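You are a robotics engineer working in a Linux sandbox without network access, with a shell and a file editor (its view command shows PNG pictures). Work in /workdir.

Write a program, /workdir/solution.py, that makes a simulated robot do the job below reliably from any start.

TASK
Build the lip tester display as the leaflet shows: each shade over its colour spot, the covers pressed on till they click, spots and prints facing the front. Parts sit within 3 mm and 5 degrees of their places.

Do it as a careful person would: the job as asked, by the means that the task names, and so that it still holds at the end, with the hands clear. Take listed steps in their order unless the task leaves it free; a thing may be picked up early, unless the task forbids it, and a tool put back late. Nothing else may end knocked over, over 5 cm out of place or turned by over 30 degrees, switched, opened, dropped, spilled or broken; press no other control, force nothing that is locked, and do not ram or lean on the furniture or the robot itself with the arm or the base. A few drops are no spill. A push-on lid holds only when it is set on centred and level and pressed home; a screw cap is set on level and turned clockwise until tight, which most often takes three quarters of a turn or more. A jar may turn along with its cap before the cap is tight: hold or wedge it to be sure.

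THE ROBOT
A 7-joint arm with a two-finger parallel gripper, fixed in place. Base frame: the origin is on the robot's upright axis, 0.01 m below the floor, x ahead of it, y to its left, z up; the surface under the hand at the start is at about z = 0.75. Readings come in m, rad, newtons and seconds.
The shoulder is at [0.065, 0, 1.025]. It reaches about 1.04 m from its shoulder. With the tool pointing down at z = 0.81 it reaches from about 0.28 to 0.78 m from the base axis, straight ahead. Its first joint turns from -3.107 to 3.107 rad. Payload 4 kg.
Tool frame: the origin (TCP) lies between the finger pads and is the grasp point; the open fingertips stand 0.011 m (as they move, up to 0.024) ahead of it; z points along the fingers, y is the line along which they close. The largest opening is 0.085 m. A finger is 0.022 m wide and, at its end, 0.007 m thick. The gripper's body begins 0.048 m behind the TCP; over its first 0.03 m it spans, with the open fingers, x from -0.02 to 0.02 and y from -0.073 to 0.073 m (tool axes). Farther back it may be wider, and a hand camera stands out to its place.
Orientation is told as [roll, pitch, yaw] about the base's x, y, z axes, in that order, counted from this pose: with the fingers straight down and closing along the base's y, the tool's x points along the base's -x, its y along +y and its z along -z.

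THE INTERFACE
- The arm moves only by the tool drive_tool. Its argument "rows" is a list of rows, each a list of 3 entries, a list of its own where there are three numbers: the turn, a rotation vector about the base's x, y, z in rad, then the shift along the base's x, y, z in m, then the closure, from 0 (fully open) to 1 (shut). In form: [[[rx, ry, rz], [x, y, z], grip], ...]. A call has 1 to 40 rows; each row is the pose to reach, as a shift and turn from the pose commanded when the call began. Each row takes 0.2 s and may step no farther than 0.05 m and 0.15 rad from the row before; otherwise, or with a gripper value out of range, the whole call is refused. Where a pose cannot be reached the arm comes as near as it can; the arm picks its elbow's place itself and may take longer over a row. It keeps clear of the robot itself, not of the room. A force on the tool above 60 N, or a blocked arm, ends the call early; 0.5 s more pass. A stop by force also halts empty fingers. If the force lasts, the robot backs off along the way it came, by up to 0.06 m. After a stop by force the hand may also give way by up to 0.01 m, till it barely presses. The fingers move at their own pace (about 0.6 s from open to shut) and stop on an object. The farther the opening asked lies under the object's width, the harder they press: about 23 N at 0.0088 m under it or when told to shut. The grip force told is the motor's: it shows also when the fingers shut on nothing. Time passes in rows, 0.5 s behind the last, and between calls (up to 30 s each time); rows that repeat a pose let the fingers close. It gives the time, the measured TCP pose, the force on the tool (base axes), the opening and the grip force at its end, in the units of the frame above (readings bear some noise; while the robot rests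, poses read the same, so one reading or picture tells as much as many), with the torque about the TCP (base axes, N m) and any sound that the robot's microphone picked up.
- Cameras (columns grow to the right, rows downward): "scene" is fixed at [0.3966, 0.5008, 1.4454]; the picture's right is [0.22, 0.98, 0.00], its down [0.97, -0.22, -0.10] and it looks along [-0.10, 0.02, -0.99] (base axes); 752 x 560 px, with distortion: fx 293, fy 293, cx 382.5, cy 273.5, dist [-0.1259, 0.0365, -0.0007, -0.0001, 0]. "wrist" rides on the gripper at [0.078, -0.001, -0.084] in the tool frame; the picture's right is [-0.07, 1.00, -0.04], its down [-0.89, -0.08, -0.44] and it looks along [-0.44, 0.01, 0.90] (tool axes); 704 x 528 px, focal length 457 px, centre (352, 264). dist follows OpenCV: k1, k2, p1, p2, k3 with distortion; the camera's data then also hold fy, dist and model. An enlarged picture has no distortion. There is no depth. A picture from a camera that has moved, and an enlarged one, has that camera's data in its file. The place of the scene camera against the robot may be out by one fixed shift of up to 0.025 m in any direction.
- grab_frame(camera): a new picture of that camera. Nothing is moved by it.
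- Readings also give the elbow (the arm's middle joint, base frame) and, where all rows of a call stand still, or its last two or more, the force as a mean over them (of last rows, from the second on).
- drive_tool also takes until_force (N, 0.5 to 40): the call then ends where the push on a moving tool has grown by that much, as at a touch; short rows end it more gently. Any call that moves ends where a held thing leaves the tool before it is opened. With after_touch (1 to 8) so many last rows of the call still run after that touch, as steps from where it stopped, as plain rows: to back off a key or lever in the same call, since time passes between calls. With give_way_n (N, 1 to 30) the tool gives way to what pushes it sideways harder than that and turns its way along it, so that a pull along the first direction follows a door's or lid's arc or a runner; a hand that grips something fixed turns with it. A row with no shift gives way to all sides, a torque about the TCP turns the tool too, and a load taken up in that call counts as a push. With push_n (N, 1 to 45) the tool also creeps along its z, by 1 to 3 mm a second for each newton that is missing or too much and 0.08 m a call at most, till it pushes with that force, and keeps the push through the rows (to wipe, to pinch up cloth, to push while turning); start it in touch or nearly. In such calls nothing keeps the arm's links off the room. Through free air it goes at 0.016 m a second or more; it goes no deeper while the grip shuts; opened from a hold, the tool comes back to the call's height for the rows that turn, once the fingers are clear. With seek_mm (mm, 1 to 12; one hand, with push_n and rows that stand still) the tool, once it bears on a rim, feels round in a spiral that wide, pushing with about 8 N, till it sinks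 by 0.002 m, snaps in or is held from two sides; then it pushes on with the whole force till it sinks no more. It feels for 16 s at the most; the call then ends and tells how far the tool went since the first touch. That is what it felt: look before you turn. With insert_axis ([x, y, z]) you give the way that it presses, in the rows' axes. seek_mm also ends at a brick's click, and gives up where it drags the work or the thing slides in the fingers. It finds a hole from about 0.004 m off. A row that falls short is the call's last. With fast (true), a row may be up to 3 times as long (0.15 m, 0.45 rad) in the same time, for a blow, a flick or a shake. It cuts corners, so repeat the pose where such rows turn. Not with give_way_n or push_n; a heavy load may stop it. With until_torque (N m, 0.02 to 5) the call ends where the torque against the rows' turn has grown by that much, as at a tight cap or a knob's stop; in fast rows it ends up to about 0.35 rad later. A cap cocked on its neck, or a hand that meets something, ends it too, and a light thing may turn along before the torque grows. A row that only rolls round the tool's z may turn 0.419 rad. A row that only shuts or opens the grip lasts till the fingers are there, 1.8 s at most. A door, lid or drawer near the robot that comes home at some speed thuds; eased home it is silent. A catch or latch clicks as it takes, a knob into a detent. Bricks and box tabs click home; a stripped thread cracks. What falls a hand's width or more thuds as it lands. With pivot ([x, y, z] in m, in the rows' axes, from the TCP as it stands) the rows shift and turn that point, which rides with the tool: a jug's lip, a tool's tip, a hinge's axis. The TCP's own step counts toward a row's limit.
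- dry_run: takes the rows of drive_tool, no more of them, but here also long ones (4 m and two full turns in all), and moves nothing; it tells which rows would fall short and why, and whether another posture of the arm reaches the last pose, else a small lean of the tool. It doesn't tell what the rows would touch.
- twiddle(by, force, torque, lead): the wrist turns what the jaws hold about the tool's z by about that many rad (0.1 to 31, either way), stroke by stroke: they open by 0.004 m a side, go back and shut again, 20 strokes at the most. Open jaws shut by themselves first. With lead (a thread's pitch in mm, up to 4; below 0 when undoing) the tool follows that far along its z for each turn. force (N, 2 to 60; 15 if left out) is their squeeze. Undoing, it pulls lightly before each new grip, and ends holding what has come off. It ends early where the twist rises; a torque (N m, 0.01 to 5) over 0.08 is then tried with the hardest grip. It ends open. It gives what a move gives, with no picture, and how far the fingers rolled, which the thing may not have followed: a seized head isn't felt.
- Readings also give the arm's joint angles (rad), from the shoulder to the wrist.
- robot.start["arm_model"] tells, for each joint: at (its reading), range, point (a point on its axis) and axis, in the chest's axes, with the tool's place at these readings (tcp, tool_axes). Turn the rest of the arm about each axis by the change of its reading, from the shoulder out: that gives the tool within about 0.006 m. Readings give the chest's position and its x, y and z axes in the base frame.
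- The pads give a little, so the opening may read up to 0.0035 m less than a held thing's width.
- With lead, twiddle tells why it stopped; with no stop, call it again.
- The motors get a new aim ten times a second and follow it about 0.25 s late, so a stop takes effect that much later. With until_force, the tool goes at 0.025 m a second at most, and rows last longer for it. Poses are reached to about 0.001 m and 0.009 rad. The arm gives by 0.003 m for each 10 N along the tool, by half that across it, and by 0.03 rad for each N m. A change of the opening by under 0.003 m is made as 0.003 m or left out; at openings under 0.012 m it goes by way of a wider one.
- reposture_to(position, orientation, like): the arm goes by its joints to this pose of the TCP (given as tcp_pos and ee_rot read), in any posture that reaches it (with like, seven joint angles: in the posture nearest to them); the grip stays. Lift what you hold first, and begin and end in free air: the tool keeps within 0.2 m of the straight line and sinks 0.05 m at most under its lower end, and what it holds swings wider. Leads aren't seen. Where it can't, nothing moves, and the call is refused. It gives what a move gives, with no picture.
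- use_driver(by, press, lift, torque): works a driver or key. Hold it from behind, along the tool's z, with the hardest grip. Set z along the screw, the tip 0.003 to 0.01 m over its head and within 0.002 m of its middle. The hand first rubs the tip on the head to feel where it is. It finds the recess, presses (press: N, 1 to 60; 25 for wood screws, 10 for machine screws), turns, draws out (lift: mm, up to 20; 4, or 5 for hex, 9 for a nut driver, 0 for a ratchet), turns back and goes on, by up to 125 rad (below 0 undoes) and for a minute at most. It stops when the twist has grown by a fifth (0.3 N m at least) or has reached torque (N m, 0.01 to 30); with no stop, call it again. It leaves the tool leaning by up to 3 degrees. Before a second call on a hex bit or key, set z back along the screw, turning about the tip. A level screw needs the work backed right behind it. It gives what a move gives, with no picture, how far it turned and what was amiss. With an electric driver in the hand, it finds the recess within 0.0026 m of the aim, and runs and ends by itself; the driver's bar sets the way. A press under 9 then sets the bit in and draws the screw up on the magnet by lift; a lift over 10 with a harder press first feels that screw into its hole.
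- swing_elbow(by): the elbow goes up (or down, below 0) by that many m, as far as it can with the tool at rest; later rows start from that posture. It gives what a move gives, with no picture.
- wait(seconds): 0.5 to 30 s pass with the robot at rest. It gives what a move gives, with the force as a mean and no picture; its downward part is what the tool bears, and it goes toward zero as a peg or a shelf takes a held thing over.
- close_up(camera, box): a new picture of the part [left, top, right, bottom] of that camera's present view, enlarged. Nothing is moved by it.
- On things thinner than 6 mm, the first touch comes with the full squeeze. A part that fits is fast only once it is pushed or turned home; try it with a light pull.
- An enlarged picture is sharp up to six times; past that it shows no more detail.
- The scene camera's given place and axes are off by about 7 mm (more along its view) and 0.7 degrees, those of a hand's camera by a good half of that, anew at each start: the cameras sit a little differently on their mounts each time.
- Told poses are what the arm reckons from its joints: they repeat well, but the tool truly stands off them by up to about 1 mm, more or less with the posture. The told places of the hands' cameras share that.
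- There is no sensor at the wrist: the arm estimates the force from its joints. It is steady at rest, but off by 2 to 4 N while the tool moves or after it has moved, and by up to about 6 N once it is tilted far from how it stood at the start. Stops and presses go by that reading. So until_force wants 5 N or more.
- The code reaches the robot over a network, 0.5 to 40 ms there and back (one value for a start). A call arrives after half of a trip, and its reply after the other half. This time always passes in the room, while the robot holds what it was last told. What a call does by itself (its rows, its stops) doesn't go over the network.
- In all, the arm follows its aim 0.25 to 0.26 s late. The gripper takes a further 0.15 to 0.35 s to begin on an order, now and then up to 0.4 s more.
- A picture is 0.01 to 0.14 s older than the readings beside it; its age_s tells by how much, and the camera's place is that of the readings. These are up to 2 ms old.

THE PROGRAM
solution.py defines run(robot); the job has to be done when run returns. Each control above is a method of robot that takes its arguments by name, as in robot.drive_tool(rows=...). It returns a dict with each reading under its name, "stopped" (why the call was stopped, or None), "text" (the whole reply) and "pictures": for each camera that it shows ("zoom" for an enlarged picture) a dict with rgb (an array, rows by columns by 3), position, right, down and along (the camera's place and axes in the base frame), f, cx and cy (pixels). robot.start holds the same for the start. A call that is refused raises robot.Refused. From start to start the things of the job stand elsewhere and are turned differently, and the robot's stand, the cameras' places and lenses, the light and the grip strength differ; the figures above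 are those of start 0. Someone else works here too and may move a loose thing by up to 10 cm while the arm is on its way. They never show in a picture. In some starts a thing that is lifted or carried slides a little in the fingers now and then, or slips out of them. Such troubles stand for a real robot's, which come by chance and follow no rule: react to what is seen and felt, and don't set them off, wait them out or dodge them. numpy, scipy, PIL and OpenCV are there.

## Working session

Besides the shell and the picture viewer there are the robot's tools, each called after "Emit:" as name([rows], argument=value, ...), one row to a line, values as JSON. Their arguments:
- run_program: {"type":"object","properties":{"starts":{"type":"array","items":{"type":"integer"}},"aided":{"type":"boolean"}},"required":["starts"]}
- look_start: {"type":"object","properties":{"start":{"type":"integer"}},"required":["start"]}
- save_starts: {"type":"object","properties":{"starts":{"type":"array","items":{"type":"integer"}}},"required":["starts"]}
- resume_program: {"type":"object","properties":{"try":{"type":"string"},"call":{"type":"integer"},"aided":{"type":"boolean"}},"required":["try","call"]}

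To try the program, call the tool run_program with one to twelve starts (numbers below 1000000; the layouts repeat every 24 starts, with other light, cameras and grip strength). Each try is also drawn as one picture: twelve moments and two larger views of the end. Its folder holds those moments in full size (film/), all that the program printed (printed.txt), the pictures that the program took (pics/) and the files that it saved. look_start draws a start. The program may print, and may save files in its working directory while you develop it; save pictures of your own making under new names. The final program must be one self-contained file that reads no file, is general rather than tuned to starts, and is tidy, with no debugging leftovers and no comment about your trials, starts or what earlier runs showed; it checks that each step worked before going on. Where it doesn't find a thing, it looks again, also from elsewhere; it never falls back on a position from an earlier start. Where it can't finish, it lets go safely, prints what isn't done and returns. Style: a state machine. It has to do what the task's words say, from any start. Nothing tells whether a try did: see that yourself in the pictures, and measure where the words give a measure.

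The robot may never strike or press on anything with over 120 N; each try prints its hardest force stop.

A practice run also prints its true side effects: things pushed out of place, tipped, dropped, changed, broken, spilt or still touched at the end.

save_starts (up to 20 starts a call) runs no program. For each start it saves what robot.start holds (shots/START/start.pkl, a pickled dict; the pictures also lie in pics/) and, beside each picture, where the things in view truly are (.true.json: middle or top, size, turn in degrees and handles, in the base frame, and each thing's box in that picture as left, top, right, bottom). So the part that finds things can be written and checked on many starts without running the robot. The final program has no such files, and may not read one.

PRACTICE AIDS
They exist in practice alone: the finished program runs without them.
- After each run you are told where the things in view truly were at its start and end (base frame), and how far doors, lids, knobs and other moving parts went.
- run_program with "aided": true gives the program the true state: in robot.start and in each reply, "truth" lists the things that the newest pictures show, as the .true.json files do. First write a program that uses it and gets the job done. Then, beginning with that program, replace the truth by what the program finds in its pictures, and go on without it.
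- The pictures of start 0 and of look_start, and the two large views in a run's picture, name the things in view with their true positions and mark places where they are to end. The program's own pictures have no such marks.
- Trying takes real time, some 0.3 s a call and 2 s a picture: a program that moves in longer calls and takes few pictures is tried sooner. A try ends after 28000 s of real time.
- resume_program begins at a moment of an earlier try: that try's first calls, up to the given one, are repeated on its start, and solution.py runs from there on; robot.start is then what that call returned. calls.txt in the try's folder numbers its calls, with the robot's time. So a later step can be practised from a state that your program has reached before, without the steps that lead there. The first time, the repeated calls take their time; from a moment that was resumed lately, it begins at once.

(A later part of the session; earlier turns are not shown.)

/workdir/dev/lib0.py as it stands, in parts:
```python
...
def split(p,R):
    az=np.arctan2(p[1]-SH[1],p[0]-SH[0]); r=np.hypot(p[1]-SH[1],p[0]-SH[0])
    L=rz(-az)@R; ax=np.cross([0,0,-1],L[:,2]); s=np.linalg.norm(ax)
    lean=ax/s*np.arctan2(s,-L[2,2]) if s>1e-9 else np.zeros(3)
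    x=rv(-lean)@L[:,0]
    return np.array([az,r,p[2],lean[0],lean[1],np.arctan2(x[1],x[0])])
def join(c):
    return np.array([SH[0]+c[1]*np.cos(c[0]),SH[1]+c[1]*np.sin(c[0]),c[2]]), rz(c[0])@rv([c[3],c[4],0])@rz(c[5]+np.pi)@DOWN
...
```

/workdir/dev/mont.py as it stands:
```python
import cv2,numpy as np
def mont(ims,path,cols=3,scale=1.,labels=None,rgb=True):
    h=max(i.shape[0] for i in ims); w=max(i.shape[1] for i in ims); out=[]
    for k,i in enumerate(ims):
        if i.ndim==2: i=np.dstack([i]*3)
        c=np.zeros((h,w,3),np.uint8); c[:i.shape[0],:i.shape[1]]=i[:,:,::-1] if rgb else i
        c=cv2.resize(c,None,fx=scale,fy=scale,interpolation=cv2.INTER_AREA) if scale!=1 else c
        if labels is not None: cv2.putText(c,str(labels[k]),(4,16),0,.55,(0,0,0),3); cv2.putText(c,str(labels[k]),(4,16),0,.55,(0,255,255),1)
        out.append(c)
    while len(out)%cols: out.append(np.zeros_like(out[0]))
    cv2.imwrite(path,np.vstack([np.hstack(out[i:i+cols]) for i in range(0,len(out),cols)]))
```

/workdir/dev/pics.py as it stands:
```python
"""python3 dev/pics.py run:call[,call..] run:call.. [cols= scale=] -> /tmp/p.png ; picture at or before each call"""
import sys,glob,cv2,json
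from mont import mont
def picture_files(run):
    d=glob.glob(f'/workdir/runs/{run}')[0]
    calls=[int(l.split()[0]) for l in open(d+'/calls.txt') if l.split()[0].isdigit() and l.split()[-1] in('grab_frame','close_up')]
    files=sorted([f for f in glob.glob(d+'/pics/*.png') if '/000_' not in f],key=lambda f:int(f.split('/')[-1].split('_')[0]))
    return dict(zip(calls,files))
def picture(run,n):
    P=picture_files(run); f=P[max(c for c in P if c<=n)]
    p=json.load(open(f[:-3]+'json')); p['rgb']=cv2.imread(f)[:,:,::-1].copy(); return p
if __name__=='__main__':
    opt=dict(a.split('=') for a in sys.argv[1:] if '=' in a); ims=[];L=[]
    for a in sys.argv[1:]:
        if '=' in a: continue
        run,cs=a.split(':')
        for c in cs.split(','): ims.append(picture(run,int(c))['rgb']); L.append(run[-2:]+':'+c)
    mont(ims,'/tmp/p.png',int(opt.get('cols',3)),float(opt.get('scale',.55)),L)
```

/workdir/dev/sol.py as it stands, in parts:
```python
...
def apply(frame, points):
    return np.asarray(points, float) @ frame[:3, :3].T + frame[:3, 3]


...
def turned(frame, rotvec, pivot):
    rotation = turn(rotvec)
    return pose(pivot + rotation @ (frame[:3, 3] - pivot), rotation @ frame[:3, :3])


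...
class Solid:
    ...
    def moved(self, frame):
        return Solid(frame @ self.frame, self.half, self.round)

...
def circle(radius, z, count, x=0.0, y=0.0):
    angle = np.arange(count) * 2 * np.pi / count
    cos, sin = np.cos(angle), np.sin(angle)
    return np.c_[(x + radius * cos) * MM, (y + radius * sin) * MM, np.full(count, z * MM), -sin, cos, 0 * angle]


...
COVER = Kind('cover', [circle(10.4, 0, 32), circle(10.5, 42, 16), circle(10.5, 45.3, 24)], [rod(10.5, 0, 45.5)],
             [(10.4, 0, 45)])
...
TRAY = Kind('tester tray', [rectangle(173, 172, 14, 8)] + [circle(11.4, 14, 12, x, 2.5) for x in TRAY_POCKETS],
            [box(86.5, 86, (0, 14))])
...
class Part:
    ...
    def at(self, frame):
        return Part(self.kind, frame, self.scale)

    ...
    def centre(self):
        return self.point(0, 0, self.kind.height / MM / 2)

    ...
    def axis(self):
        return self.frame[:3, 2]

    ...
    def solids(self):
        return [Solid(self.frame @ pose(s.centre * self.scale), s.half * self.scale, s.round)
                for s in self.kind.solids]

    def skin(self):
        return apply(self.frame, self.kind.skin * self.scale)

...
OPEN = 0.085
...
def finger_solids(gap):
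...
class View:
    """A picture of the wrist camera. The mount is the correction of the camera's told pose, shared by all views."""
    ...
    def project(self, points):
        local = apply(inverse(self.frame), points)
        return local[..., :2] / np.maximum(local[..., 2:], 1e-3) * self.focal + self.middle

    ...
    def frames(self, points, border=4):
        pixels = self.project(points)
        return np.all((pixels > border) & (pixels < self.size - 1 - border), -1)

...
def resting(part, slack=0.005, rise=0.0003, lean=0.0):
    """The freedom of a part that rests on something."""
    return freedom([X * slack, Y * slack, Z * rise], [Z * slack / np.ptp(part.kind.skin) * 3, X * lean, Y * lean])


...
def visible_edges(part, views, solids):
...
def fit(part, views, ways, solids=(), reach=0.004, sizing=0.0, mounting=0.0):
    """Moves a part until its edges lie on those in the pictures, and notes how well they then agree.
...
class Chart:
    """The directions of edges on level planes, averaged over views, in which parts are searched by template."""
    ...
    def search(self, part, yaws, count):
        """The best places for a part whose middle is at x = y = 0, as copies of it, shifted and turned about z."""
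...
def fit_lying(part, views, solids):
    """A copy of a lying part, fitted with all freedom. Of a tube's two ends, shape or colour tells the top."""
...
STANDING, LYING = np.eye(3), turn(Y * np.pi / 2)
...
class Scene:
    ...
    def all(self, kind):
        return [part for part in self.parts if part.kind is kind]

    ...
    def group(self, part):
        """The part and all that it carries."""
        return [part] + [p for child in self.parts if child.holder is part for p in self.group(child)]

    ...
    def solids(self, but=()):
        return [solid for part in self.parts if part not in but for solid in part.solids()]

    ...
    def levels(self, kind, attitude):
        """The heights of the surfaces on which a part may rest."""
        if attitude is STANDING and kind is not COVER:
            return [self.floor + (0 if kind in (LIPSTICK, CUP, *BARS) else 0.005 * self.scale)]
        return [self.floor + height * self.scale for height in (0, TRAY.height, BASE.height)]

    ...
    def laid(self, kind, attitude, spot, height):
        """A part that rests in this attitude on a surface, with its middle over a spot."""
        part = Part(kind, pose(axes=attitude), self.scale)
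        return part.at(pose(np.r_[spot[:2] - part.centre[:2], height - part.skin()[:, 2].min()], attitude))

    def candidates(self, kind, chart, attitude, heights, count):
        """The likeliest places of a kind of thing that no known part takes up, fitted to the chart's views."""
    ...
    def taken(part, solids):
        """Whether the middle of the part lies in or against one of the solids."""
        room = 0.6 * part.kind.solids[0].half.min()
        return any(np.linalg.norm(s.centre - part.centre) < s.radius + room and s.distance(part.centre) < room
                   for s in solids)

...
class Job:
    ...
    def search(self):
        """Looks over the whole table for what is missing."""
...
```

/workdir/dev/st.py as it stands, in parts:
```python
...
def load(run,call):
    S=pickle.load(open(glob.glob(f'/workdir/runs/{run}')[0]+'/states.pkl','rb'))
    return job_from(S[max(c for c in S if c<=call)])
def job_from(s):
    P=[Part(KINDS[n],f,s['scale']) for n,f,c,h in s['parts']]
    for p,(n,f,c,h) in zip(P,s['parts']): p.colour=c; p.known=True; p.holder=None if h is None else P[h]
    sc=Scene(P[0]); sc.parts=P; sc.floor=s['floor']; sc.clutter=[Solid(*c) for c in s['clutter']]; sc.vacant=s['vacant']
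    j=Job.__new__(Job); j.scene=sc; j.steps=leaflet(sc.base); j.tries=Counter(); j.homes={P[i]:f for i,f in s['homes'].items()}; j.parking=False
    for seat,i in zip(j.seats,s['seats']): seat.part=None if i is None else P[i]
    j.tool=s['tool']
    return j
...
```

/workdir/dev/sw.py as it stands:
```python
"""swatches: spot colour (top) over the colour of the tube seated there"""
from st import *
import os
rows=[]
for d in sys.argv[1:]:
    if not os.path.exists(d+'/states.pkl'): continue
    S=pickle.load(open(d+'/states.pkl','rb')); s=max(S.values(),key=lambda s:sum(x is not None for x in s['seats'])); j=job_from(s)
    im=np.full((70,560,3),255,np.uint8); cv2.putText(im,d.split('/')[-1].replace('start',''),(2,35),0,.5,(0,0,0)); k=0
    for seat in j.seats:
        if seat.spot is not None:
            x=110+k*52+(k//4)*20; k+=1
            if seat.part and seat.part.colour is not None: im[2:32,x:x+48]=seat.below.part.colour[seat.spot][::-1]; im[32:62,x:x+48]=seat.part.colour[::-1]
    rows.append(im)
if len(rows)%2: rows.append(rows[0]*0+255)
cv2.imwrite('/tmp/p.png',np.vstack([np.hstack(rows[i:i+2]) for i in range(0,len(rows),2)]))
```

```bash
cd /workdir && python3 dev/sum.py runs/029*; cd dev; python3 sw.py ../runs/029*
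```

```text
029_start59 !!@37 drive_tool stopped in row 8: the arm was blocked (arm near the robot's body); the commanded pose is now the calib 0.94 scale 1.075 clutter Boo |P |P slid@167[2.5, -1.0, 0.8]t4 seek19 |W |B |L |L slid@229[0.0, -0.7, 2.8]t0 |L |L slid@259[-1.1, -3.2, 29.8]t4 down30 {@262 insert the lipstick does not go into its place} slid@265[0.2, -1.6, 28.6]t6 down30 {@268 insert the lipstick does not go into its place} slid@270[28.6, -216.1, -22.5]t6 down29 {@272 insert the lipstick does not go into its place} slid@274[28.1, -216.0, -23.4]t6 down29 {@276 insert the lipstick does not go into its place} slid@278[-248.7, 50.6, 0.8]t0 down29 {@280 insert the lipstick does not go into its place} slid@282[-247.1, 50.5, 1.8]t0 down29 {@284 insert the lipstick does not go into its place} {@285 carry the lipstick cannot be set down as it is held} {@285 carry the lipstick cannot be set down as it is held} slid@286[-201.6, 5.8, 0.7]t0 down29 {@288 insert the lipstick does not go into its place} slid@290[-201.2, 5.6, 2.8]t0 down29 {@292 insert the lipstick does not go into its place} slid@294[-293.6, 96.2, 1.8]t0 down29 {@296 insert the lipstick does not go into its place} slid@298[-293.4, 95.9, 1.8]t0 down29 {@300 insert the lipstick does not go into its place} {@306 VERDICT ['lipstick[-43.5 -0.8 0.3] y0 t0', 'lip gloss[254.5 -4.5 -89.5] y0 t0', 'lip gloss[211.5 -4.5 -89.5] y}  306  533 real 595 cpu 75 MB 972
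029_start60 calib 0.91 scale 1.037 clutter ooo |P |P1.6/32 |W pi@173:0.42/1 slid@177[-16.7, -53.1, 0.1]t0 down6 {@187 check the lipstick bar does not sit in its place} {@197 forget lipstick bar [392.2 400. 784.7] 0.16} {@205 regrip False False} {@227 regrip False False} {@250 regrip False False} {@274 regrip False False} {@299 VERDICT ['lipstick bar[55. -0. 3.4] y0 t13', 'gloss bar[128.1 181.1 -87.2] y-125 t0', 'lipstick[-131.9 -87.7 -}  299  486 real 525 cpu 105 MB 467
029_start61 calib 0.88 scale 1.021 clutter Boo |P |P |W |B {@200 clear 0.42} |L |L |L |L |G |G |G |G {@590 VERDICT ['lipstick[-39.1 -0.1 -0. ] y0 t0', 'wand cup[-265.8 27.1 -8.1] y0 t0', 'price strip[ 46.2 296.6 -3.3]}  590  993 real 997 cpu 177 MB 950
029_start62 calib 0.92 scale 1.007 clutter Boo !!@65 drive_tool stopped in row 9: the arm was blocked (arm near the robot's body); the commanded pose is now the |P |P |W |B {@201 clear 0.42} |L |L |L |L |G |G |G |G |C al@332:0.67/1 |C |C seek19 |C |U |S slid@418[-0.5, 0.3, -0.4]t11 |H al@434:0.65/2 {@447 again} {@456 again} {@465 again} {@477 VERDICT ['lipstick[-0.5 2.3 -0.1] y0 t0', 'lipstick[-0.9 2.2 -0.1] y0 t0']}  477  823 real 965 cpu 87 MB 883
029_start63 calib 0.90 scale 1.017 clutter Boo |P |P |W |B |L |L |L |L {@262 choose the spots cannot be seen} |G |G |G |G {@597 VERDICT ['wand cup[-214.1 175. -8. ] y0 t0', 'price strip[295.2 237.5 -3.3] y-172 t0', 'header card[269.6 -7.2}  597  998 real 992 cpu 182 MB 919
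029_start64 calib 0.93 scale 0.935 clutter Bo |P |P |W |B |L |L |L |L |G |G |G |G |C |C1.6/75 ap@344:0.53/1 al@351:0.62/1 |C1.7/64 ap@369:0.51/0 |C3.8/75 |U {@434 follow panel rack [4.8 0.1]} {@434 slide panel rack 4 from home [35.3 0.1]} |S slid@443[-0.0, -0.1, 0.0]t10 |H {@470 again} {@482 VERDICT ['lipstick[-0.8 2.1 0.8] y0 t0']}  482  845 real 955 cpu 104 MB 945
029_start65 calib 0.94 scale 0.942 clutter Booo |P |P |W |B |L |L |L |L |G |G |G |G |C |C |C |C1.4/64 |U {@458 follow panel rack [6.4 0. ]} {@458 slide panel rack 4 from home [35. 0.]} |S slid@467[-0.0, 0.0, -0.0]t11 |H1.6/10 ap@475:0.92/4 {@498 VERDICT all within 2.2 mm}  498  836 real 911 cpu 96 MB 940
```

View /tmp/p.png

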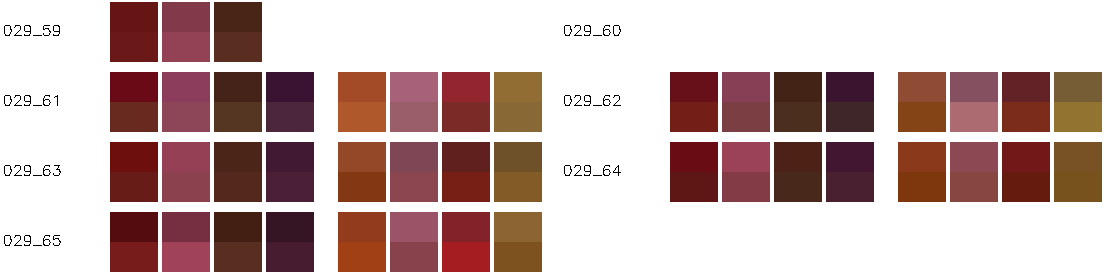

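```bash
cd /workdir/dev && grep -E "lipstick " ../runs/029_start59/log.txt | grep -v bar | head -14 | cut -c1-130; awk '$1>=250 && $1<=262' ../runs/029_start59/log.txt | cut -c1-130; for s in 61 63; do echo $s; grep -E "cover" ../runs/029_start$s/log.txt | grep -v review| head -16 | cut -c1-70; done; python3 pics.py 029_start59:252,255,259,306 029_start60:170,173,177,187 029_start61:590 cols=3 scale=.6
```

```text
 104  176   refit inspect lipstick  2 0.94 d [0.2 0.1 0.1] err[ 0.4 -0.2  0.4] yaw - tilt 0
 108  181   refit inspect lipstick  2 0.96 d [ 0.2 -0.   0.2] err[0.  0.2 0.4] yaw - tilt 0
 112  185   refit inspect lipstick  2 0.92 d [-0.1  0.1  0.3] err[-0.2  0.4  0.5] yaw - tilt 0
 116  189   refit inspect lipstick  2 0.93 d [0.2 0.  0.2] err[ 0.4 -0.6  0.3] yaw - tilt 0
 142  231   study lipstick [143.4 461.8 777.4] [147.0, 65.0, 85.5] err[ 0.4 -0.2  0.4] yaw - tilt 0
 142  231   study lipstick [366.  249.2 777.4] [89.5, 46.5, 33.0] err[0.  0.2 0.4] yaw - tilt 0
 142  231   study lipstick [437.8 188.4 777.5] [106.5, 25.0, 24.5] err[-0.2  0.4  0.5] yaw - tilt 0
 142  231   study lipstick [398.4 209.4 777.3] [71.0, 32.0, 48.5] err[ 0.4 -0.6  0.3] yaw - tilt 0
 205  364 CHOOSE lipstick (-60, 0, 5)  cost 0.2 width 23 tilt 5 [-1.2  0.  42.1] lean 0
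 207  375   refit approach lipstick  1 0.87 d [-0.1 -0.4  0. ] err[-0.3  0.   0.5] yaw - tilt 0
 210  379   refit pick lipstick  1 0.78 d [-0.   0.1  0. ] err[-0.3  0.1  0.5] yaw - tilt 0
 220  395   refit check lipstick  1 0.79 d [-0.2  0.   0.1] err[ 0.1 -0.5 -0.3] yaw - tilt 0
 220  395 CHOOSE lipstick (-20, 0, 5)  cost 0.3 width 23 tilt 5 [ 1.2  0.  42.1] lean 0
 222  397   refit approach lipstick  1 0.92 d [0.4 0.1 0.1] err[ 0.8 -0.2  0.4] yaw - tilt 0
 250  440   refit check lipstick  1 0.84 d [-0.2  0.1  0. ] err[-0.2 -0.8 -0.3] yaw - tilt 0
 250  440 CHOOSE lipstick (60, 0, 5)  cost 0.3 width 23 tilt 5 [ 1.2  0.  42.1] lean 0
 252  444   refit approach lipstick  1 0.87 d [-0.4  0.1  0. ] err[-0.  -0.5  0.4] yaw - tilt 0
 255  447   refit pick lipstick  1 0.86 d [ 0.4 -0.2  0. ] err[ 0.4 -0.7  0.4] yaw - tilt 0
 257  451   picked gap 15.2 q [ 0.5  0.5 -0.1  2.1  0.1  0.5 -0.1]
 259  454   refit align lipstick bar  1 0.78 d [-0.   1.7  0.1] err[-0.5  0.4  0.1] yaw 0.0 tilt 0
 259  454   in hand: belief err[-1.1 -3.2 29.8] yaw - tilt 4 firm 0.32 
 262  459    down [ 1.2  0.2 30.2] F [0.2, -0.7, 0.9] q [ 0.7  0.7 -0.4  1.6  0.3  0.9  0.3]
 262  459 TROUBLE insert the lipstick does not go into its place -> recover tcp [369.8 424.5 866.1] gap 15.2
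61
 116  196   refit inspect cover  2 0.94 d [0.  0.1 0.9] -
 120  200   refit inspect cover  2 0.91 d [0.3 0.1 0.5] -
 124  204   refit inspect cover  2 0.95 d [0.1 0.6 0.6] -
 363  597   refit inspect cover  2 0.32 d [0.  0.2 0.1] -
 367  603   refit inspect cover  2 0.25 d [-0.3  0.3 -0. ] -
 371  609   refit inspect cover  2 0.38 d [0.2 0.3 0.1] -
 375  615   refit inspect cover  2 0.38 d [0.5 1.9 0. ] -
 405  676   refit inspect cover  2 0.34 d [0.2 0.  0.1] -
 409  682   refit inspect cover  2 0.24 d [-0.2  0.3 -0. ] -
 413  687   refit inspect cover  2 0.29 d [-0.4  0.3 -0. ] -
 417  693   refit inspect cover  2 0.35 d [0.4 1.6 0.1] -
 422  706   refit inspect cover  2 0.09 d [ 2.5  3.4 -0.1] -
 427  716   refit inspect cover  2 0.04 d [ 3.4 -3.5 -0. ] -
 431  719   refit inspect cover  2 0.04 d [ 0.1 -3.1 -0. ] -
 437  741   refit inspect cover lying 3 0.22 d [-3.5 -1.5  9.3] -
 443  750   refit inspect cover lying 3 0.64 d [ 1.2 -2.   1.7] -
63
 116  196   refit inspect cover  2 0.96 d [-0.   0.3  0.7] -
 120  200   refit inspect cover  2 0.94 d [-0.2  0.7  0.8] -
 262  463 TROUBLE choose the spots cannot be seen -> recover tcp [563.
 362  602   refit inspect cover  2 0.44 d [ 0.2 -3.5  0.1] -
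 366  607   refit inspect cover  2 0.43 d [-0.  -2.   0.1] -
 370  611   refit inspect cover  2 0.47 d [0.5 0.5 0.1] -
 374  617   refit inspect cover  2 0.35 d [ 0.5 -0.4 -0. ] -
 380  645   refit inspect cover lying 3 0.87 d [4.4 3.2 1.7] -
 410  688   refit inspect cover  2 0.43 d [ 0.5 -3.4  0. ] -
 416  700   refit inspect cover  2 0.37 d [ 0.7  0.2 -0. ] -
 420  706   refit inspect cover  2 0.45 d [-0.7 -0.9  0.1] -
 424  711   refit inspect cover  2 0.37 d [ 1.4 -1.1  0. ] -
 428  719   refit inspect cover  2 0.28 d [ 0.3  0.3 -0. ] -
 432  725   refit inspect cover  2 0.15 d [ 2.6 -4.4 -0. ] -
 436  730   refit inspect cover  2 0.14 d [0.8 3.3 0. ] -
 442  754   refit inspect cover lying 3 0.20 d [ 0.7 -2.4  0.2] -
```

View /tmp/p.png

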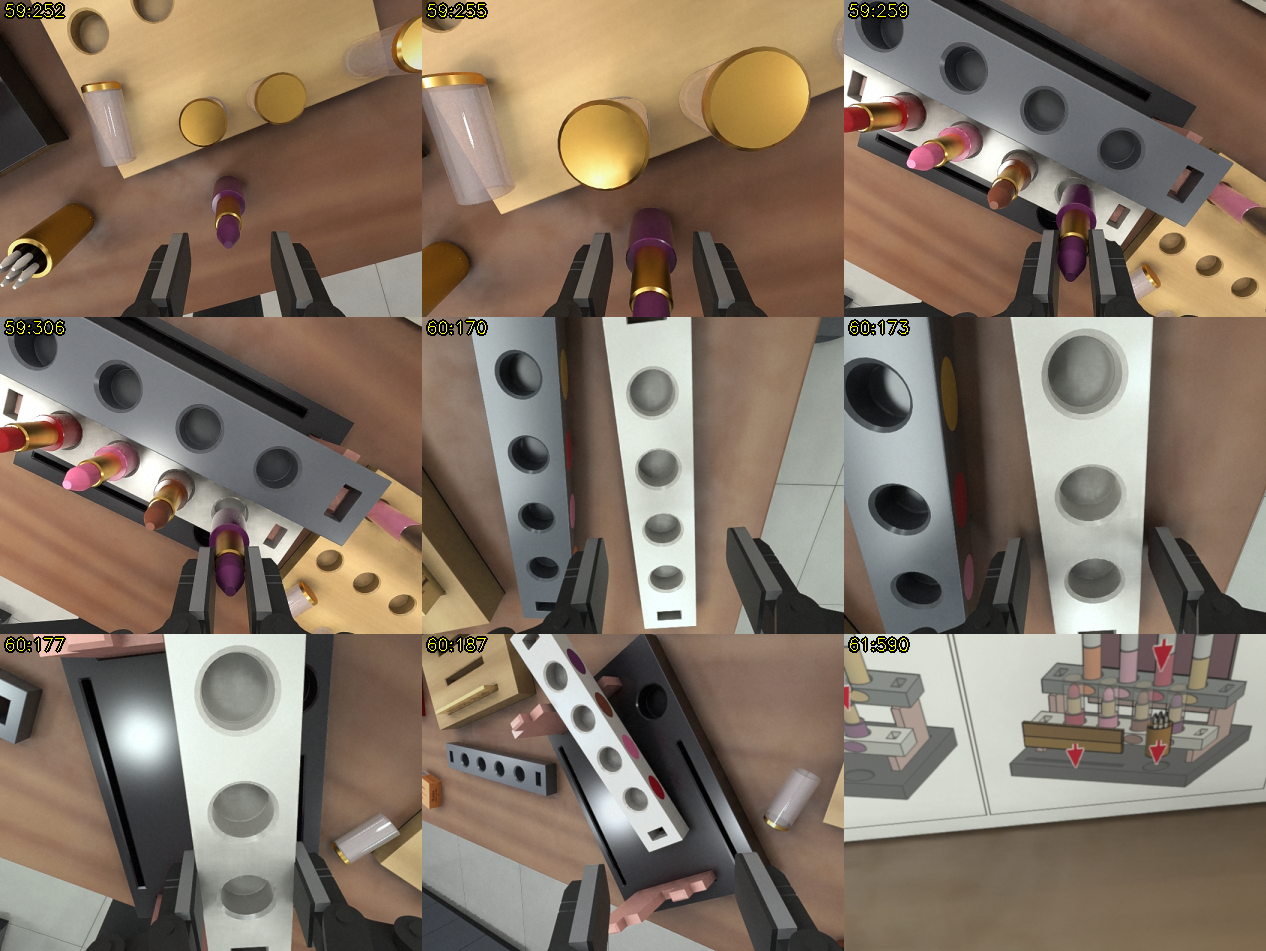

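```bash
cd /workdir/dev && awk '$1>=187 && $1<=206' ../runs/029_start60/log.txt | grep bar | cut -c1-130; cat > stats.py <<'E'
import glob,re,sys,collections,numpy as np
D=collections.defaultdict(list)
for f in glob.glob('../runs/0[2-9]*/log.txt'):
    if '027_start15' in f or int(f[8:11])<int(sys.argv[1]): continue
    for l in open(f):
        m=re.search(r'refit (approach|pick|align|check|press|straighten|slide) ([a-z ]+?) +1 (\d\.\d\d)',l)
        if m: D[m.group(1),m.group(2)].append(float(m.group(3)))
for k in sorted(D): print(*k,len(D[k]),np.sort(D[k])[:5],'med',np.median(D[k]).round(2))
E
python3 stats.py 20; for s in 61 63; do grep -n look_over ../runs/029_start$s/log.txt | head -1; done; python3 - <<'E'
from pics import *
import re
ims=[];L=[]
for s in (61,63):
    n=int([l for l in open(f'../runs/029_start{s}/log.txt') if 'look_over' in l][0][:4])
    for c in (n-4,n-2,n): ims.append(picture(f'029_start{s}',c)['rgb']); L.append(f'{s}:{c}')
mont(ims,'/tmp/p.png',3,.62,L)
E
```

```text
 187  311   refit inspect lipstick bar  2 0.21 d [ 1.3 -2.3  0. ] err[-14.8 -54.2  -3.1] yaw 1.3 tilt 13
 187  311 TROUBLE check the lipstick bar does not sit in its place -> recover tcp [479.4 313.4 936.7] gap 48.8
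 193  320   look_over 3 [('stick bar', [408, 452, 788], 73.0, 13)]
 193  320   refit review gloss bar  3 0.85 d [ 0.2 -0.1 -0.1] err[0.4 0.8 0.4] yaw 0.4 tilt 0
 193  320   refit review lipstick bar  3 0.17 d [ 0.5  0.7 -0. ] err[-15.4 -51.4  -3.3] yaw 0.0 tilt 13
 197  325   refit inspect lipstick bar  2 0.16 d [-1.1 -1.1  0. ] err[-16.9 -53.2  -3.3] yaw 0.8 tilt 13
 197  325 NOTE forget lipstick bar [392.2 400.  784.7] 0.16
 203  352   refit inspect lipstick bar lying 3 0.92 d [ 4.4  0.  -6.4] err[-172.4  158.2  -56.7] yaw -124.7 tilt 13
 205  354   study lipstick bar [235.6 610.2 731.3] None err[-172.4  158.2  -56.7] yaw -124.7 tilt 13
align display base 144 [0.   0.   0.65 0.66 0.67] med 0.89
align gloss bar 72 [0.68 0.74 0.74 0.75 0.75] med 0.88
align lipstick 62 [0.53 0.6  0.61 0.62 0.63] med 0.75
align lipstick bar 91 [0.75 0.77 0.78 0.79 0.8 ] med 0.88
align panel rack 8 [0.9  0.93 0.93 0.94 0.95] med 0.94
align tester tray 1 [0.96] med 0.96
approach cover 48 [0.29 0.62 0.64 0.68 0.68] med 0.81
approach cover lying 24 [0.07 0.09 0.5  0.51 0.53] med 0.82
approach gloss bar 24 [0.92 0.93 0.94 0.94 0.95] med 0.96
approach header card 15 [0.59 0.71 0.75 0.8  0.83] med 0.84
approach lip gloss 72 [0.77 0.78 0.79 0.81 0.81] med 0.88
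approach lip gloss lying 1 [0.75] med 0.75
approach lipstick 88 [0.76 0.77 0.79 0.8  0.82] med 0.88
approach lipstick bar 28 [0.16 0.93 0.93 0.93 0.94] med 0.95
approach price strip 14 [0.43 0.49 0.59 0.69 0.73] med 0.74
approach side panel 53 [0.64 0.66 0.71 0.73 0.73] med 0.89
approach wand cup 12 [0.83 0.88 0.89 0.89 0.89] med 0.9
check cover 61 [0.7  0.71 0.76 0.77 0.77] med 0.86
check gloss bar 22 [0.89 0.91 0.91 0.91 0.92] med 0.94
check header card 10 [0.32 0.38 0.6  0.65 0.8 ] med 0.84
check lip gloss 73 [0.39 0.7  0.77 0.8  0.81] med 0.88
check lipstick 83 [0.52 0.68 0.71 0.72 0.74] med 0.8
check lipstick bar 22 [0.93 0.94 0.94 0.94 0.94] med 0.95
check price strip 12 [0.8  0.8  0.82 0.84 0.84] med 0.86
check side panel 49 [0.78 0.79 0.81 0.82 0.83] med 0.9
check wand cup 12 [0.79 0.82 0.84 0.84 0.84] med 0.86
pick cover 47 [0.73 0.77 0.81 0.82 0.82] med 0.89
pick cover lying 22 [0. 0. 0. 0. 0.] med 0.84
pick gloss bar 24 [0.92 0.94 0.94 0.94 0.94] med 0.96
pick header card 15 [0.55 0.65 0.67 0.85 0.87] med 0.89
pick lip gloss 72 [0.83 0.84 0.84 0.84 0.85] med 0.9
pick lip gloss lying 1 [0.82] med 0.82
pick lipstick 88 [0.78 0.79 0.8  0.8  0.81] med 0.88
pick lipstick bar 26 [0.42 0.91 0.92 0.93 0.94] med 0.95
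pick price strip 11 [0.55 0.7  0.71 0.73 0.84] med 0.86
pick side panel 52 [0.8  0.82 0.82 0.82 0.82] med 0.88
pick wand cup 12 [0.88 0.88 0.89 0.89 0.9 ] med 0.9
press cover 57 [0.73 0.75 0.78 0.79 0.8 ] med 0.89
slide display base 1 [0.85] med 0.85
slide panel rack 24 [0.66 0.91 0.93 0.93 0.93] med 0.94
straighten header card 13 [0.8  0.82 0.85 0.86 0.86] med 0.9
17:  76  143   look_over 3 []
17:  76  144   look_over 3 []
```

View /tmp/p.png

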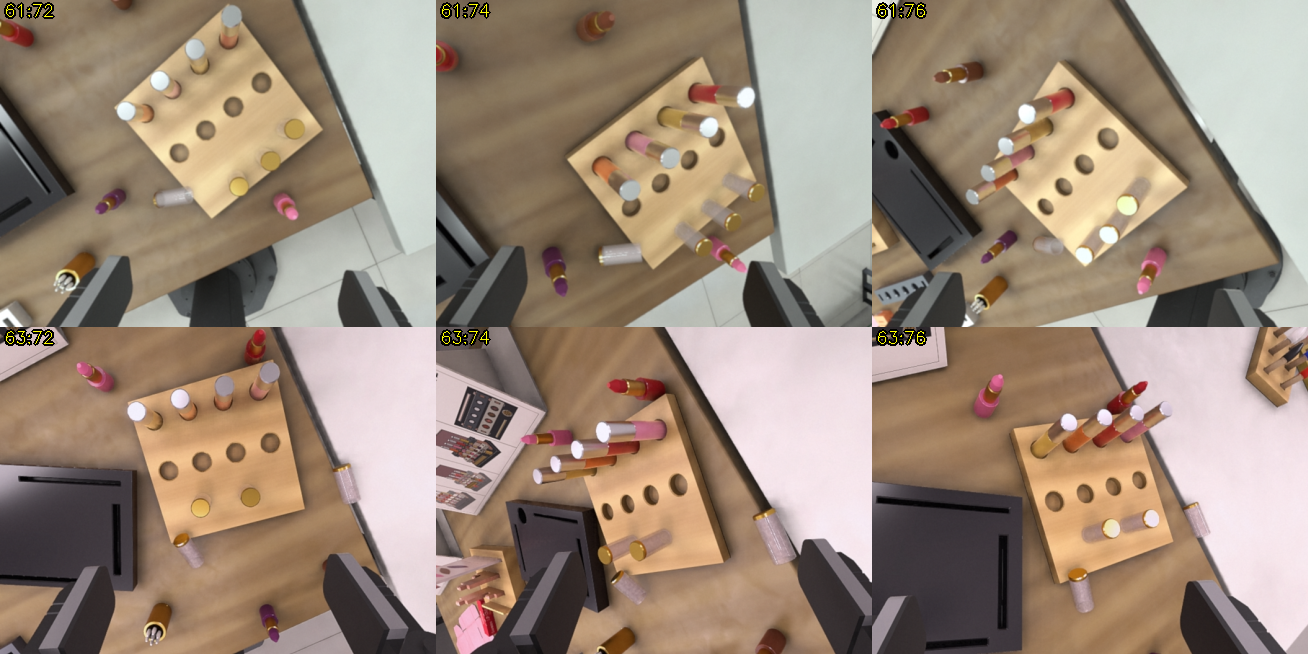

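```bash
cd /workdir/dev && export OMP_NUM_THREADS=1 && cat >> st.py <<'E'
def views_of(run,calls,state_call=10**6,gap=OPEN):
    from pics import picture_files,picture
    import json
    d=glob.glob(f'/workdir/runs/{run}')[0]; S=pickle.load(open(d+'/states.pkl','rb')); mount=S[min(S)]['mount']
    k=min(S); P=picture_files(run); last=max(c for c in P if c<=k)
    cam=inverse(S[k]['tool'])@View(picture(run,last),mount).told; out=[]
    for c in sorted(P):
        if c in calls:
            v=View(picture(run,c),mount); v.blockers=[s.moved(v.told@inverse(cam)) for s in finger_solids(gap)]; v.call=c; out.append(v)
    return out
def first(run):
    S=pickle.load(open(glob.glob(f'/workdir/runs/{run}')[0]+'/states.pkl','rb')); return job_from(S[min(S)])
def over(v,parts,solids=(),size=110):
    im=v.rgb.copy(); c=v.project(parts[0].centre); r=max(size/2,np.ptp(v.project(parts[0].skin()),axis=0).max()*.7); k=160/r
    im=cv2.warpAffine(im,np.array([[k,0,160-k*c[0]],[0,k,160-k*c[1]]]),(320,320))
    for p in parts:
        for _,pts,_ in visible_edges(p,[v],solids):
            for q in (v.project(apply(p.frame,pts*p.scale))-c)*k+160: cv2.circle(im,tuple(int(x) for x in q),1,(0,255,0),-1)
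    return im
E
cat > t30.py <<'E'
from st import *
for run in ('029_start61','029_start63'):
    j=first(run); sc=j.scene; V=views_of(run,list(range(3,38))+[72,74,76]); tray=sc.all(TRAY)[0]
    ch=Chart(V,tray.centre-.25,tray.centre+.25,.002); print(run,len(V),tray.centre)
    for h in sc.levels(COVER,LYING)[:2]:
        pl=[p for p in ch.search(sc.laid(COVER,LYING,np.zeros(2),h),np.radians(np.arange(0,180,12)),60)]
        for p in pl[:3]:
            q=fit_lying(p,V,sc.solids()); print('  ',p.centre,'%.1f'%p.match,sc.taken(p,sc.solids()),q.centre,q.axis,'%.2f'%q.match)
    print([(p.centre.round(3).tolist(),round(p.match,2)) for p in sc.candidates(COVER,ch,LYING,sc.levels(COVER,LYING),20)[:5]])
E
python3 t30.py
```

```text
029_start61 20 [0.594 0.075 0.748]
   [0.49  0.117 0.75 ] 20.8 False [0.489 0.117 0.753] [-0.154  0.988 -0.015] 0.26
   [0.48  0.189 0.75 ] 14.6 True [0.477 0.184 0.749] [ 0.14   0.973 -0.185] 0.11
   [0.478 0.201 0.75 ] 13.7 True [0.473 0.202 0.749] [-0.653  0.732  0.195] 0.14
   [0.494 0.119 0.765] 28.2 False [0.492 0.121 0.76 ] [-0.416  0.908  0.04 ] 0.26
   [0.498 0.107 0.765] 13.5 False [0.497 0.109 0.765] [-0.529  0.84   0.119] 0.10
   [0.492 0.131 0.765] 12.4 False [0.49  0.13  0.765] [ 0.317  0.937 -0.147] 0.12
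[([0.491, 0.123, 0.769], np.float64(0.28)), ([0.834, 0.266, 0.77], np.float64(0.27)), ([0.489, 0.117, 0.753], np.float64(0.26)), ([0.492, 0.121, 0.76], np.float64(0.26)), ([0.489, 0.128, 0.75], np.float64(0.26))]
029_start63 20 [0.616 0.06  0.752]
   [ 0.406 -0.024  0.755] 25.5 True [ 0.403 -0.023  0.756] [-0.88   0.469  0.078] 0.11
   [ 0.408 -0.036  0.755] 20.7 True [ 0.407 -0.04   0.759] [ 0.252  0.967 -0.049] 0.13
   [0.486 0.078 0.755] 20.2 False [0.489 0.077 0.753] [-0.982  0.066 -0.177] 0.18
   [0.488 0.084 0.769] 25.3 False [0.491 0.086 0.764] [ 0.494  0.866 -0.083] 0.23
   [0.368 0.122 0.769] 20.5 False [0.368 0.117 0.77 ] [ 0.716  0.697 -0.044] 0.08
   [0.484 0.072 0.769] 16.9 False [0.486 0.076 0.77 ] [ 0.724  0.665 -0.185] 0.20
[([0.491, 0.086, 0.764], np.float64(0.23)), ([0.489, 0.089, 0.761], np.float64(0.23)), ([0.713, 0.023, 0.776], np.float64(0.22)), ([0.695, 0.059, 0.78], np.float64(0.22)), ([0.651, 0.074, 0.765], np.float64(0.22))]
```

```bash
cd /workdir/dev && export OMP_NUM_THREADS=1 && cat > lyc.py <<'E'
from st import *
import os,re
def runs():
    return [d.split('/')[-1] for d in sorted(glob.glob('/workdir/runs/0[2-9]*')) if os.path.exists(d+'/states.pkl') and any('calib' in l for l in open(d+'/log.txt'))]
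def setup(run):
    j=first(run); sc=j.scene; L=list(open(f'/workdir/runs/{run}/log.txt'))
    n=int([l for l in L if 'look_over' in l][0][:4]); b=int([l for l in L if ' base ' in l][0][:4])
    V=views_of(run,list(range(3,b+5))+list(range(n-5,n+1))); tray=sc.all(TRAY)[0]
    known=[p for p in sc.all(COVER) if not p.upright]; sc.parts=[p for p in sc.parts if p not in known]
    return sc,V,tray,known
E
cat > t31.py <<'E'
from lyc import *
def multi(p,V,solids):
    V=[v for v in V if v.frames(p.centre[None]).all()]
    side=np.cross(Z,p.axis); ways=resting(p,.004,.005,.2)
    T=[fit(p.at(turned(p.frame,side*a+Z*b,p.centre)),V,ways,solids,.006) for a in (0,-.33,.33) for b in (0,-.25,.25)]
    q=max(T,key=lambda t:t.match)
    return fit_lying(q,V,solids) if q.match>.25 else q
out={}
for run in runs()[int(sys.argv[1])::2]:
    sc,V,tray,known=setup(run); need=4-len(sc.all(COVER))
    if not need: continue
    t0=time.time(); ch=Chart(V,tray.centre-.25,tray.centre+.25,.002); S=sc.solids(); R=[]
    for mode in 'so':
      for h in (0.004,0.012):
        m=sc.laid(COVER,LYING,np.zeros(2),sc.floor+h)
        if mode=='o': ch.stripe_scores=ch.outline_scores
        pl=[p for p in ch.search(m,np.radians(np.arange(0,180,12)),150) if not sc.taken(p,S)][:12]
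        R+=[(multi(p,V,S),f'{mode}{int(h*1e3)}.{i}') for i,p in enumerate(pl)]
    R.sort(key=lambda r:-r[0].match); G=[]
    for p,tag in R:
        g=next((g for g in G if np.linalg.norm(g[0].centre-p.centre)<.02),None)
        if g is None: G.append([p,tag])
        elif p.match>g[0].match-.08: g.append(tag)
    print(run,need,len(known),' | '.join('%.2f %d° %s'%(g[0].match,np.degrees(np.arcsin(g[0].axis[2])),','.join(sorted(g[1:],key=lambda t:int(t.split('.')[1]))[:3])) for g in G[:need+1]),'t%d'%(time.time()-t0),flush=True)
    out[run]=[(g[0].frame,g[0].match) for g in G[:need]]
pickle.dump(out,open(f'/tmp/ly{sys.argv[1]}.pkl','wb'))
E
(timeout 560 python3 t31.py 0 >/tmp/a.txt 2>&1 & timeout 560 python3 t31.py 1 >/tmp/b.txt 2>&1; wait; cat /tmp/a.txt /tmp/b.txt)
```

```text
020_start4 2 1 0.70 -27° s4.0,s12.1 | 0.59 0° s12.0,o12.2 | 0.39 -14° o4.3,o12.4,s4.10 t18
021_start4 2 1 0.70 -28° s4.0,s12.2 | 0.56 0° s12.0,o12.2 | 0.45 -10° s4.9,o12.11 t16
021_start7 2 1 0.73 0° s4.0,o4.0,s12.1 | 0.50 0° s12.0,o12.4 | 0.49 1° o12.8 t14
027_start19 1 1 0.57 0° s4.0,s12.0,o4.1 | 0.53 3° o12.0,s4.10 t18
027_start7 2 2 0.70 0° s4.0,o4.0,s12.1 | 0.46 0° s12.0 | 0.46 1° o12.7 t14
027_start9 1 1 0.54 1° o4.0,s12.0,s4.0 | 0.30 7° o4.8 t22
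029_start60 1 1 0.59 0° s4.0,o4.0,s12.0 | 0.42 16° o12.6,o4.8 t16
029_start64 3 3 0.62 0° o12.0,s12.0,o12.11 | 0.62 0° o4.0,s4.0,s4.2 | 0.55 0° s12.1,o12.2,s12.10 | 0.34 20° o12.7 t21
020_start1 1 0 0.59 0° o4.0,s4.0,s12.0 | 0.36 14° s12.4,s4.6 t23
020_start3 3 3 0.63 0° s12.0,o12.1 | 0.63 0° o12.0,s12.1,s12.7 | 0.56 0° s4.0,o4.0,s12.2 | 0.33 1° o4.7 t26
021_start1 1 0 0.56 0° o4.0,o12.1,o4.5 | 0.37 7° o12.0 t23
021_start3 3 3 0.62 0° o12.0,s12.1,o12.4 | 0.60 0° s12.0,o12.1,s12.3 | 0.56 0° s4.0,o4.0,s12.2 | 0.43 0° s12.5 t26
021_start6 1 1 0.57 0° s4.0,s12.0,o4.5 | 0.47 10° o12.7 t16
027_start15 2 0 0.77 25° s4.0,s12.1,o12.2 | 0.58 0° o4.0 | 0.37 25° o12.3 t23
027_start8 3 3 0.69 0° s4.0,s12.2,o12.5 | 0.67 0° s12.1,o12.4 | 0.65 0° s12.0,s12.3,o12.8 | 0.45 -5° s4.1,s12.11 t17
029_start59 1 1 0.67 0° o12.0,s12.0,o12.5 | 0.33 -8° o12.1,o4.6,o12.10 t23
029_start61 1 0 0.56 -21° s12.0,s4.0,o12.2 | 0.35 10° o12.3 t19
029_start63 2 0 0.66 26° s12.0,s4.0 | 0.53 -1° o4.0 | 0.35 20° s12.9 t23
029_start65 1 1 0.62 1° s4.0,s12.0,o4.1 | 0.42 3° o12.0,s12.4,s4.7 t18
```

```bash
cd /workdir && for f in runs/0[12]*/log.txt; do grep -H -A3 "slipped" $f | grep -E "slipped|look_over" | cut -c1-220; done; grep -h "in hand" runs/02*/log.txt | wc -l; grep -H "picked gap" runs/029_start59/log.txt | cut -c1-70
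```

```text
runs/020_start0/log.txt: 171  277 TROUBLE pick the lipstick bar slipped out of the fingers -> recover tcp [259.5 578.2 813.3] gap 0.0
runs/020_start0/log.txt- 178  288   look_over 3 []
runs/020_start2/log.txt: 184  298 TROUBLE carry the gloss bar slipped out of the fingers -> recover tcp [267.6 594.  860.9] gap 0.0
runs/020_start2/log.txt- 190  305   look_over 3 []
runs/020_start2/log.txt: 204  334 TROUBLE carry the gloss bar slipped out of the fingers -> recover tcp [410.9 381.6 901.5] gap 0.0
runs/020_start2/log.txt- 210  342   look_over 3 []
runs/021_start0/log.txt: 275  527 TROUBLE carry the lip gloss slipped out of the fingers -> recover tcp [665.2 199.4 965.1] gap 0.0
runs/021_start0/log.txt- 281  535   look_over 3 [('lip gloss', [634, 178, 775], -76.0, 90)]
runs/021_start2/log.txt: 197  377 TROUBLE pick the lipstick bar slipped out of the fingers -> recover tcp [177.8 574.9 814.9] gap 0.0
runs/021_start2/log.txt- 203  386   look_over 3 []
514
runs/029_start59/log.txt: 149  243   picked gap 8.3 q [ 1.5  1.   0.3 
runs/029_start59/log.txt: 164  272   picked gap 50.4 q [ 1.3  0.9 -0.4
runs/029_start59/log.txt: 182  316   picked gap 40.8 q [ 1.4  0.8 -0.5
runs/029_start59/log.txt: 197  347   picked gap 40.8 q [ 0.7  0.5 -0.6
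runs/029_start59/log.txt: 212  382   picked gap 22.4 q [ 0.4  0.6 -0.1
runs/029_start59/log.txt: 227  404   picked gap 22.4 q [ 1.1  0.6 -0.3
runs/029_start59/log.txt: 242  427   picked gap 22.1 q [ 0.8  0.5  0.1
runs/029_start59/log.txt: 257  451   picked gap 15.2 q [ 0.5  0.5 -0.1
```

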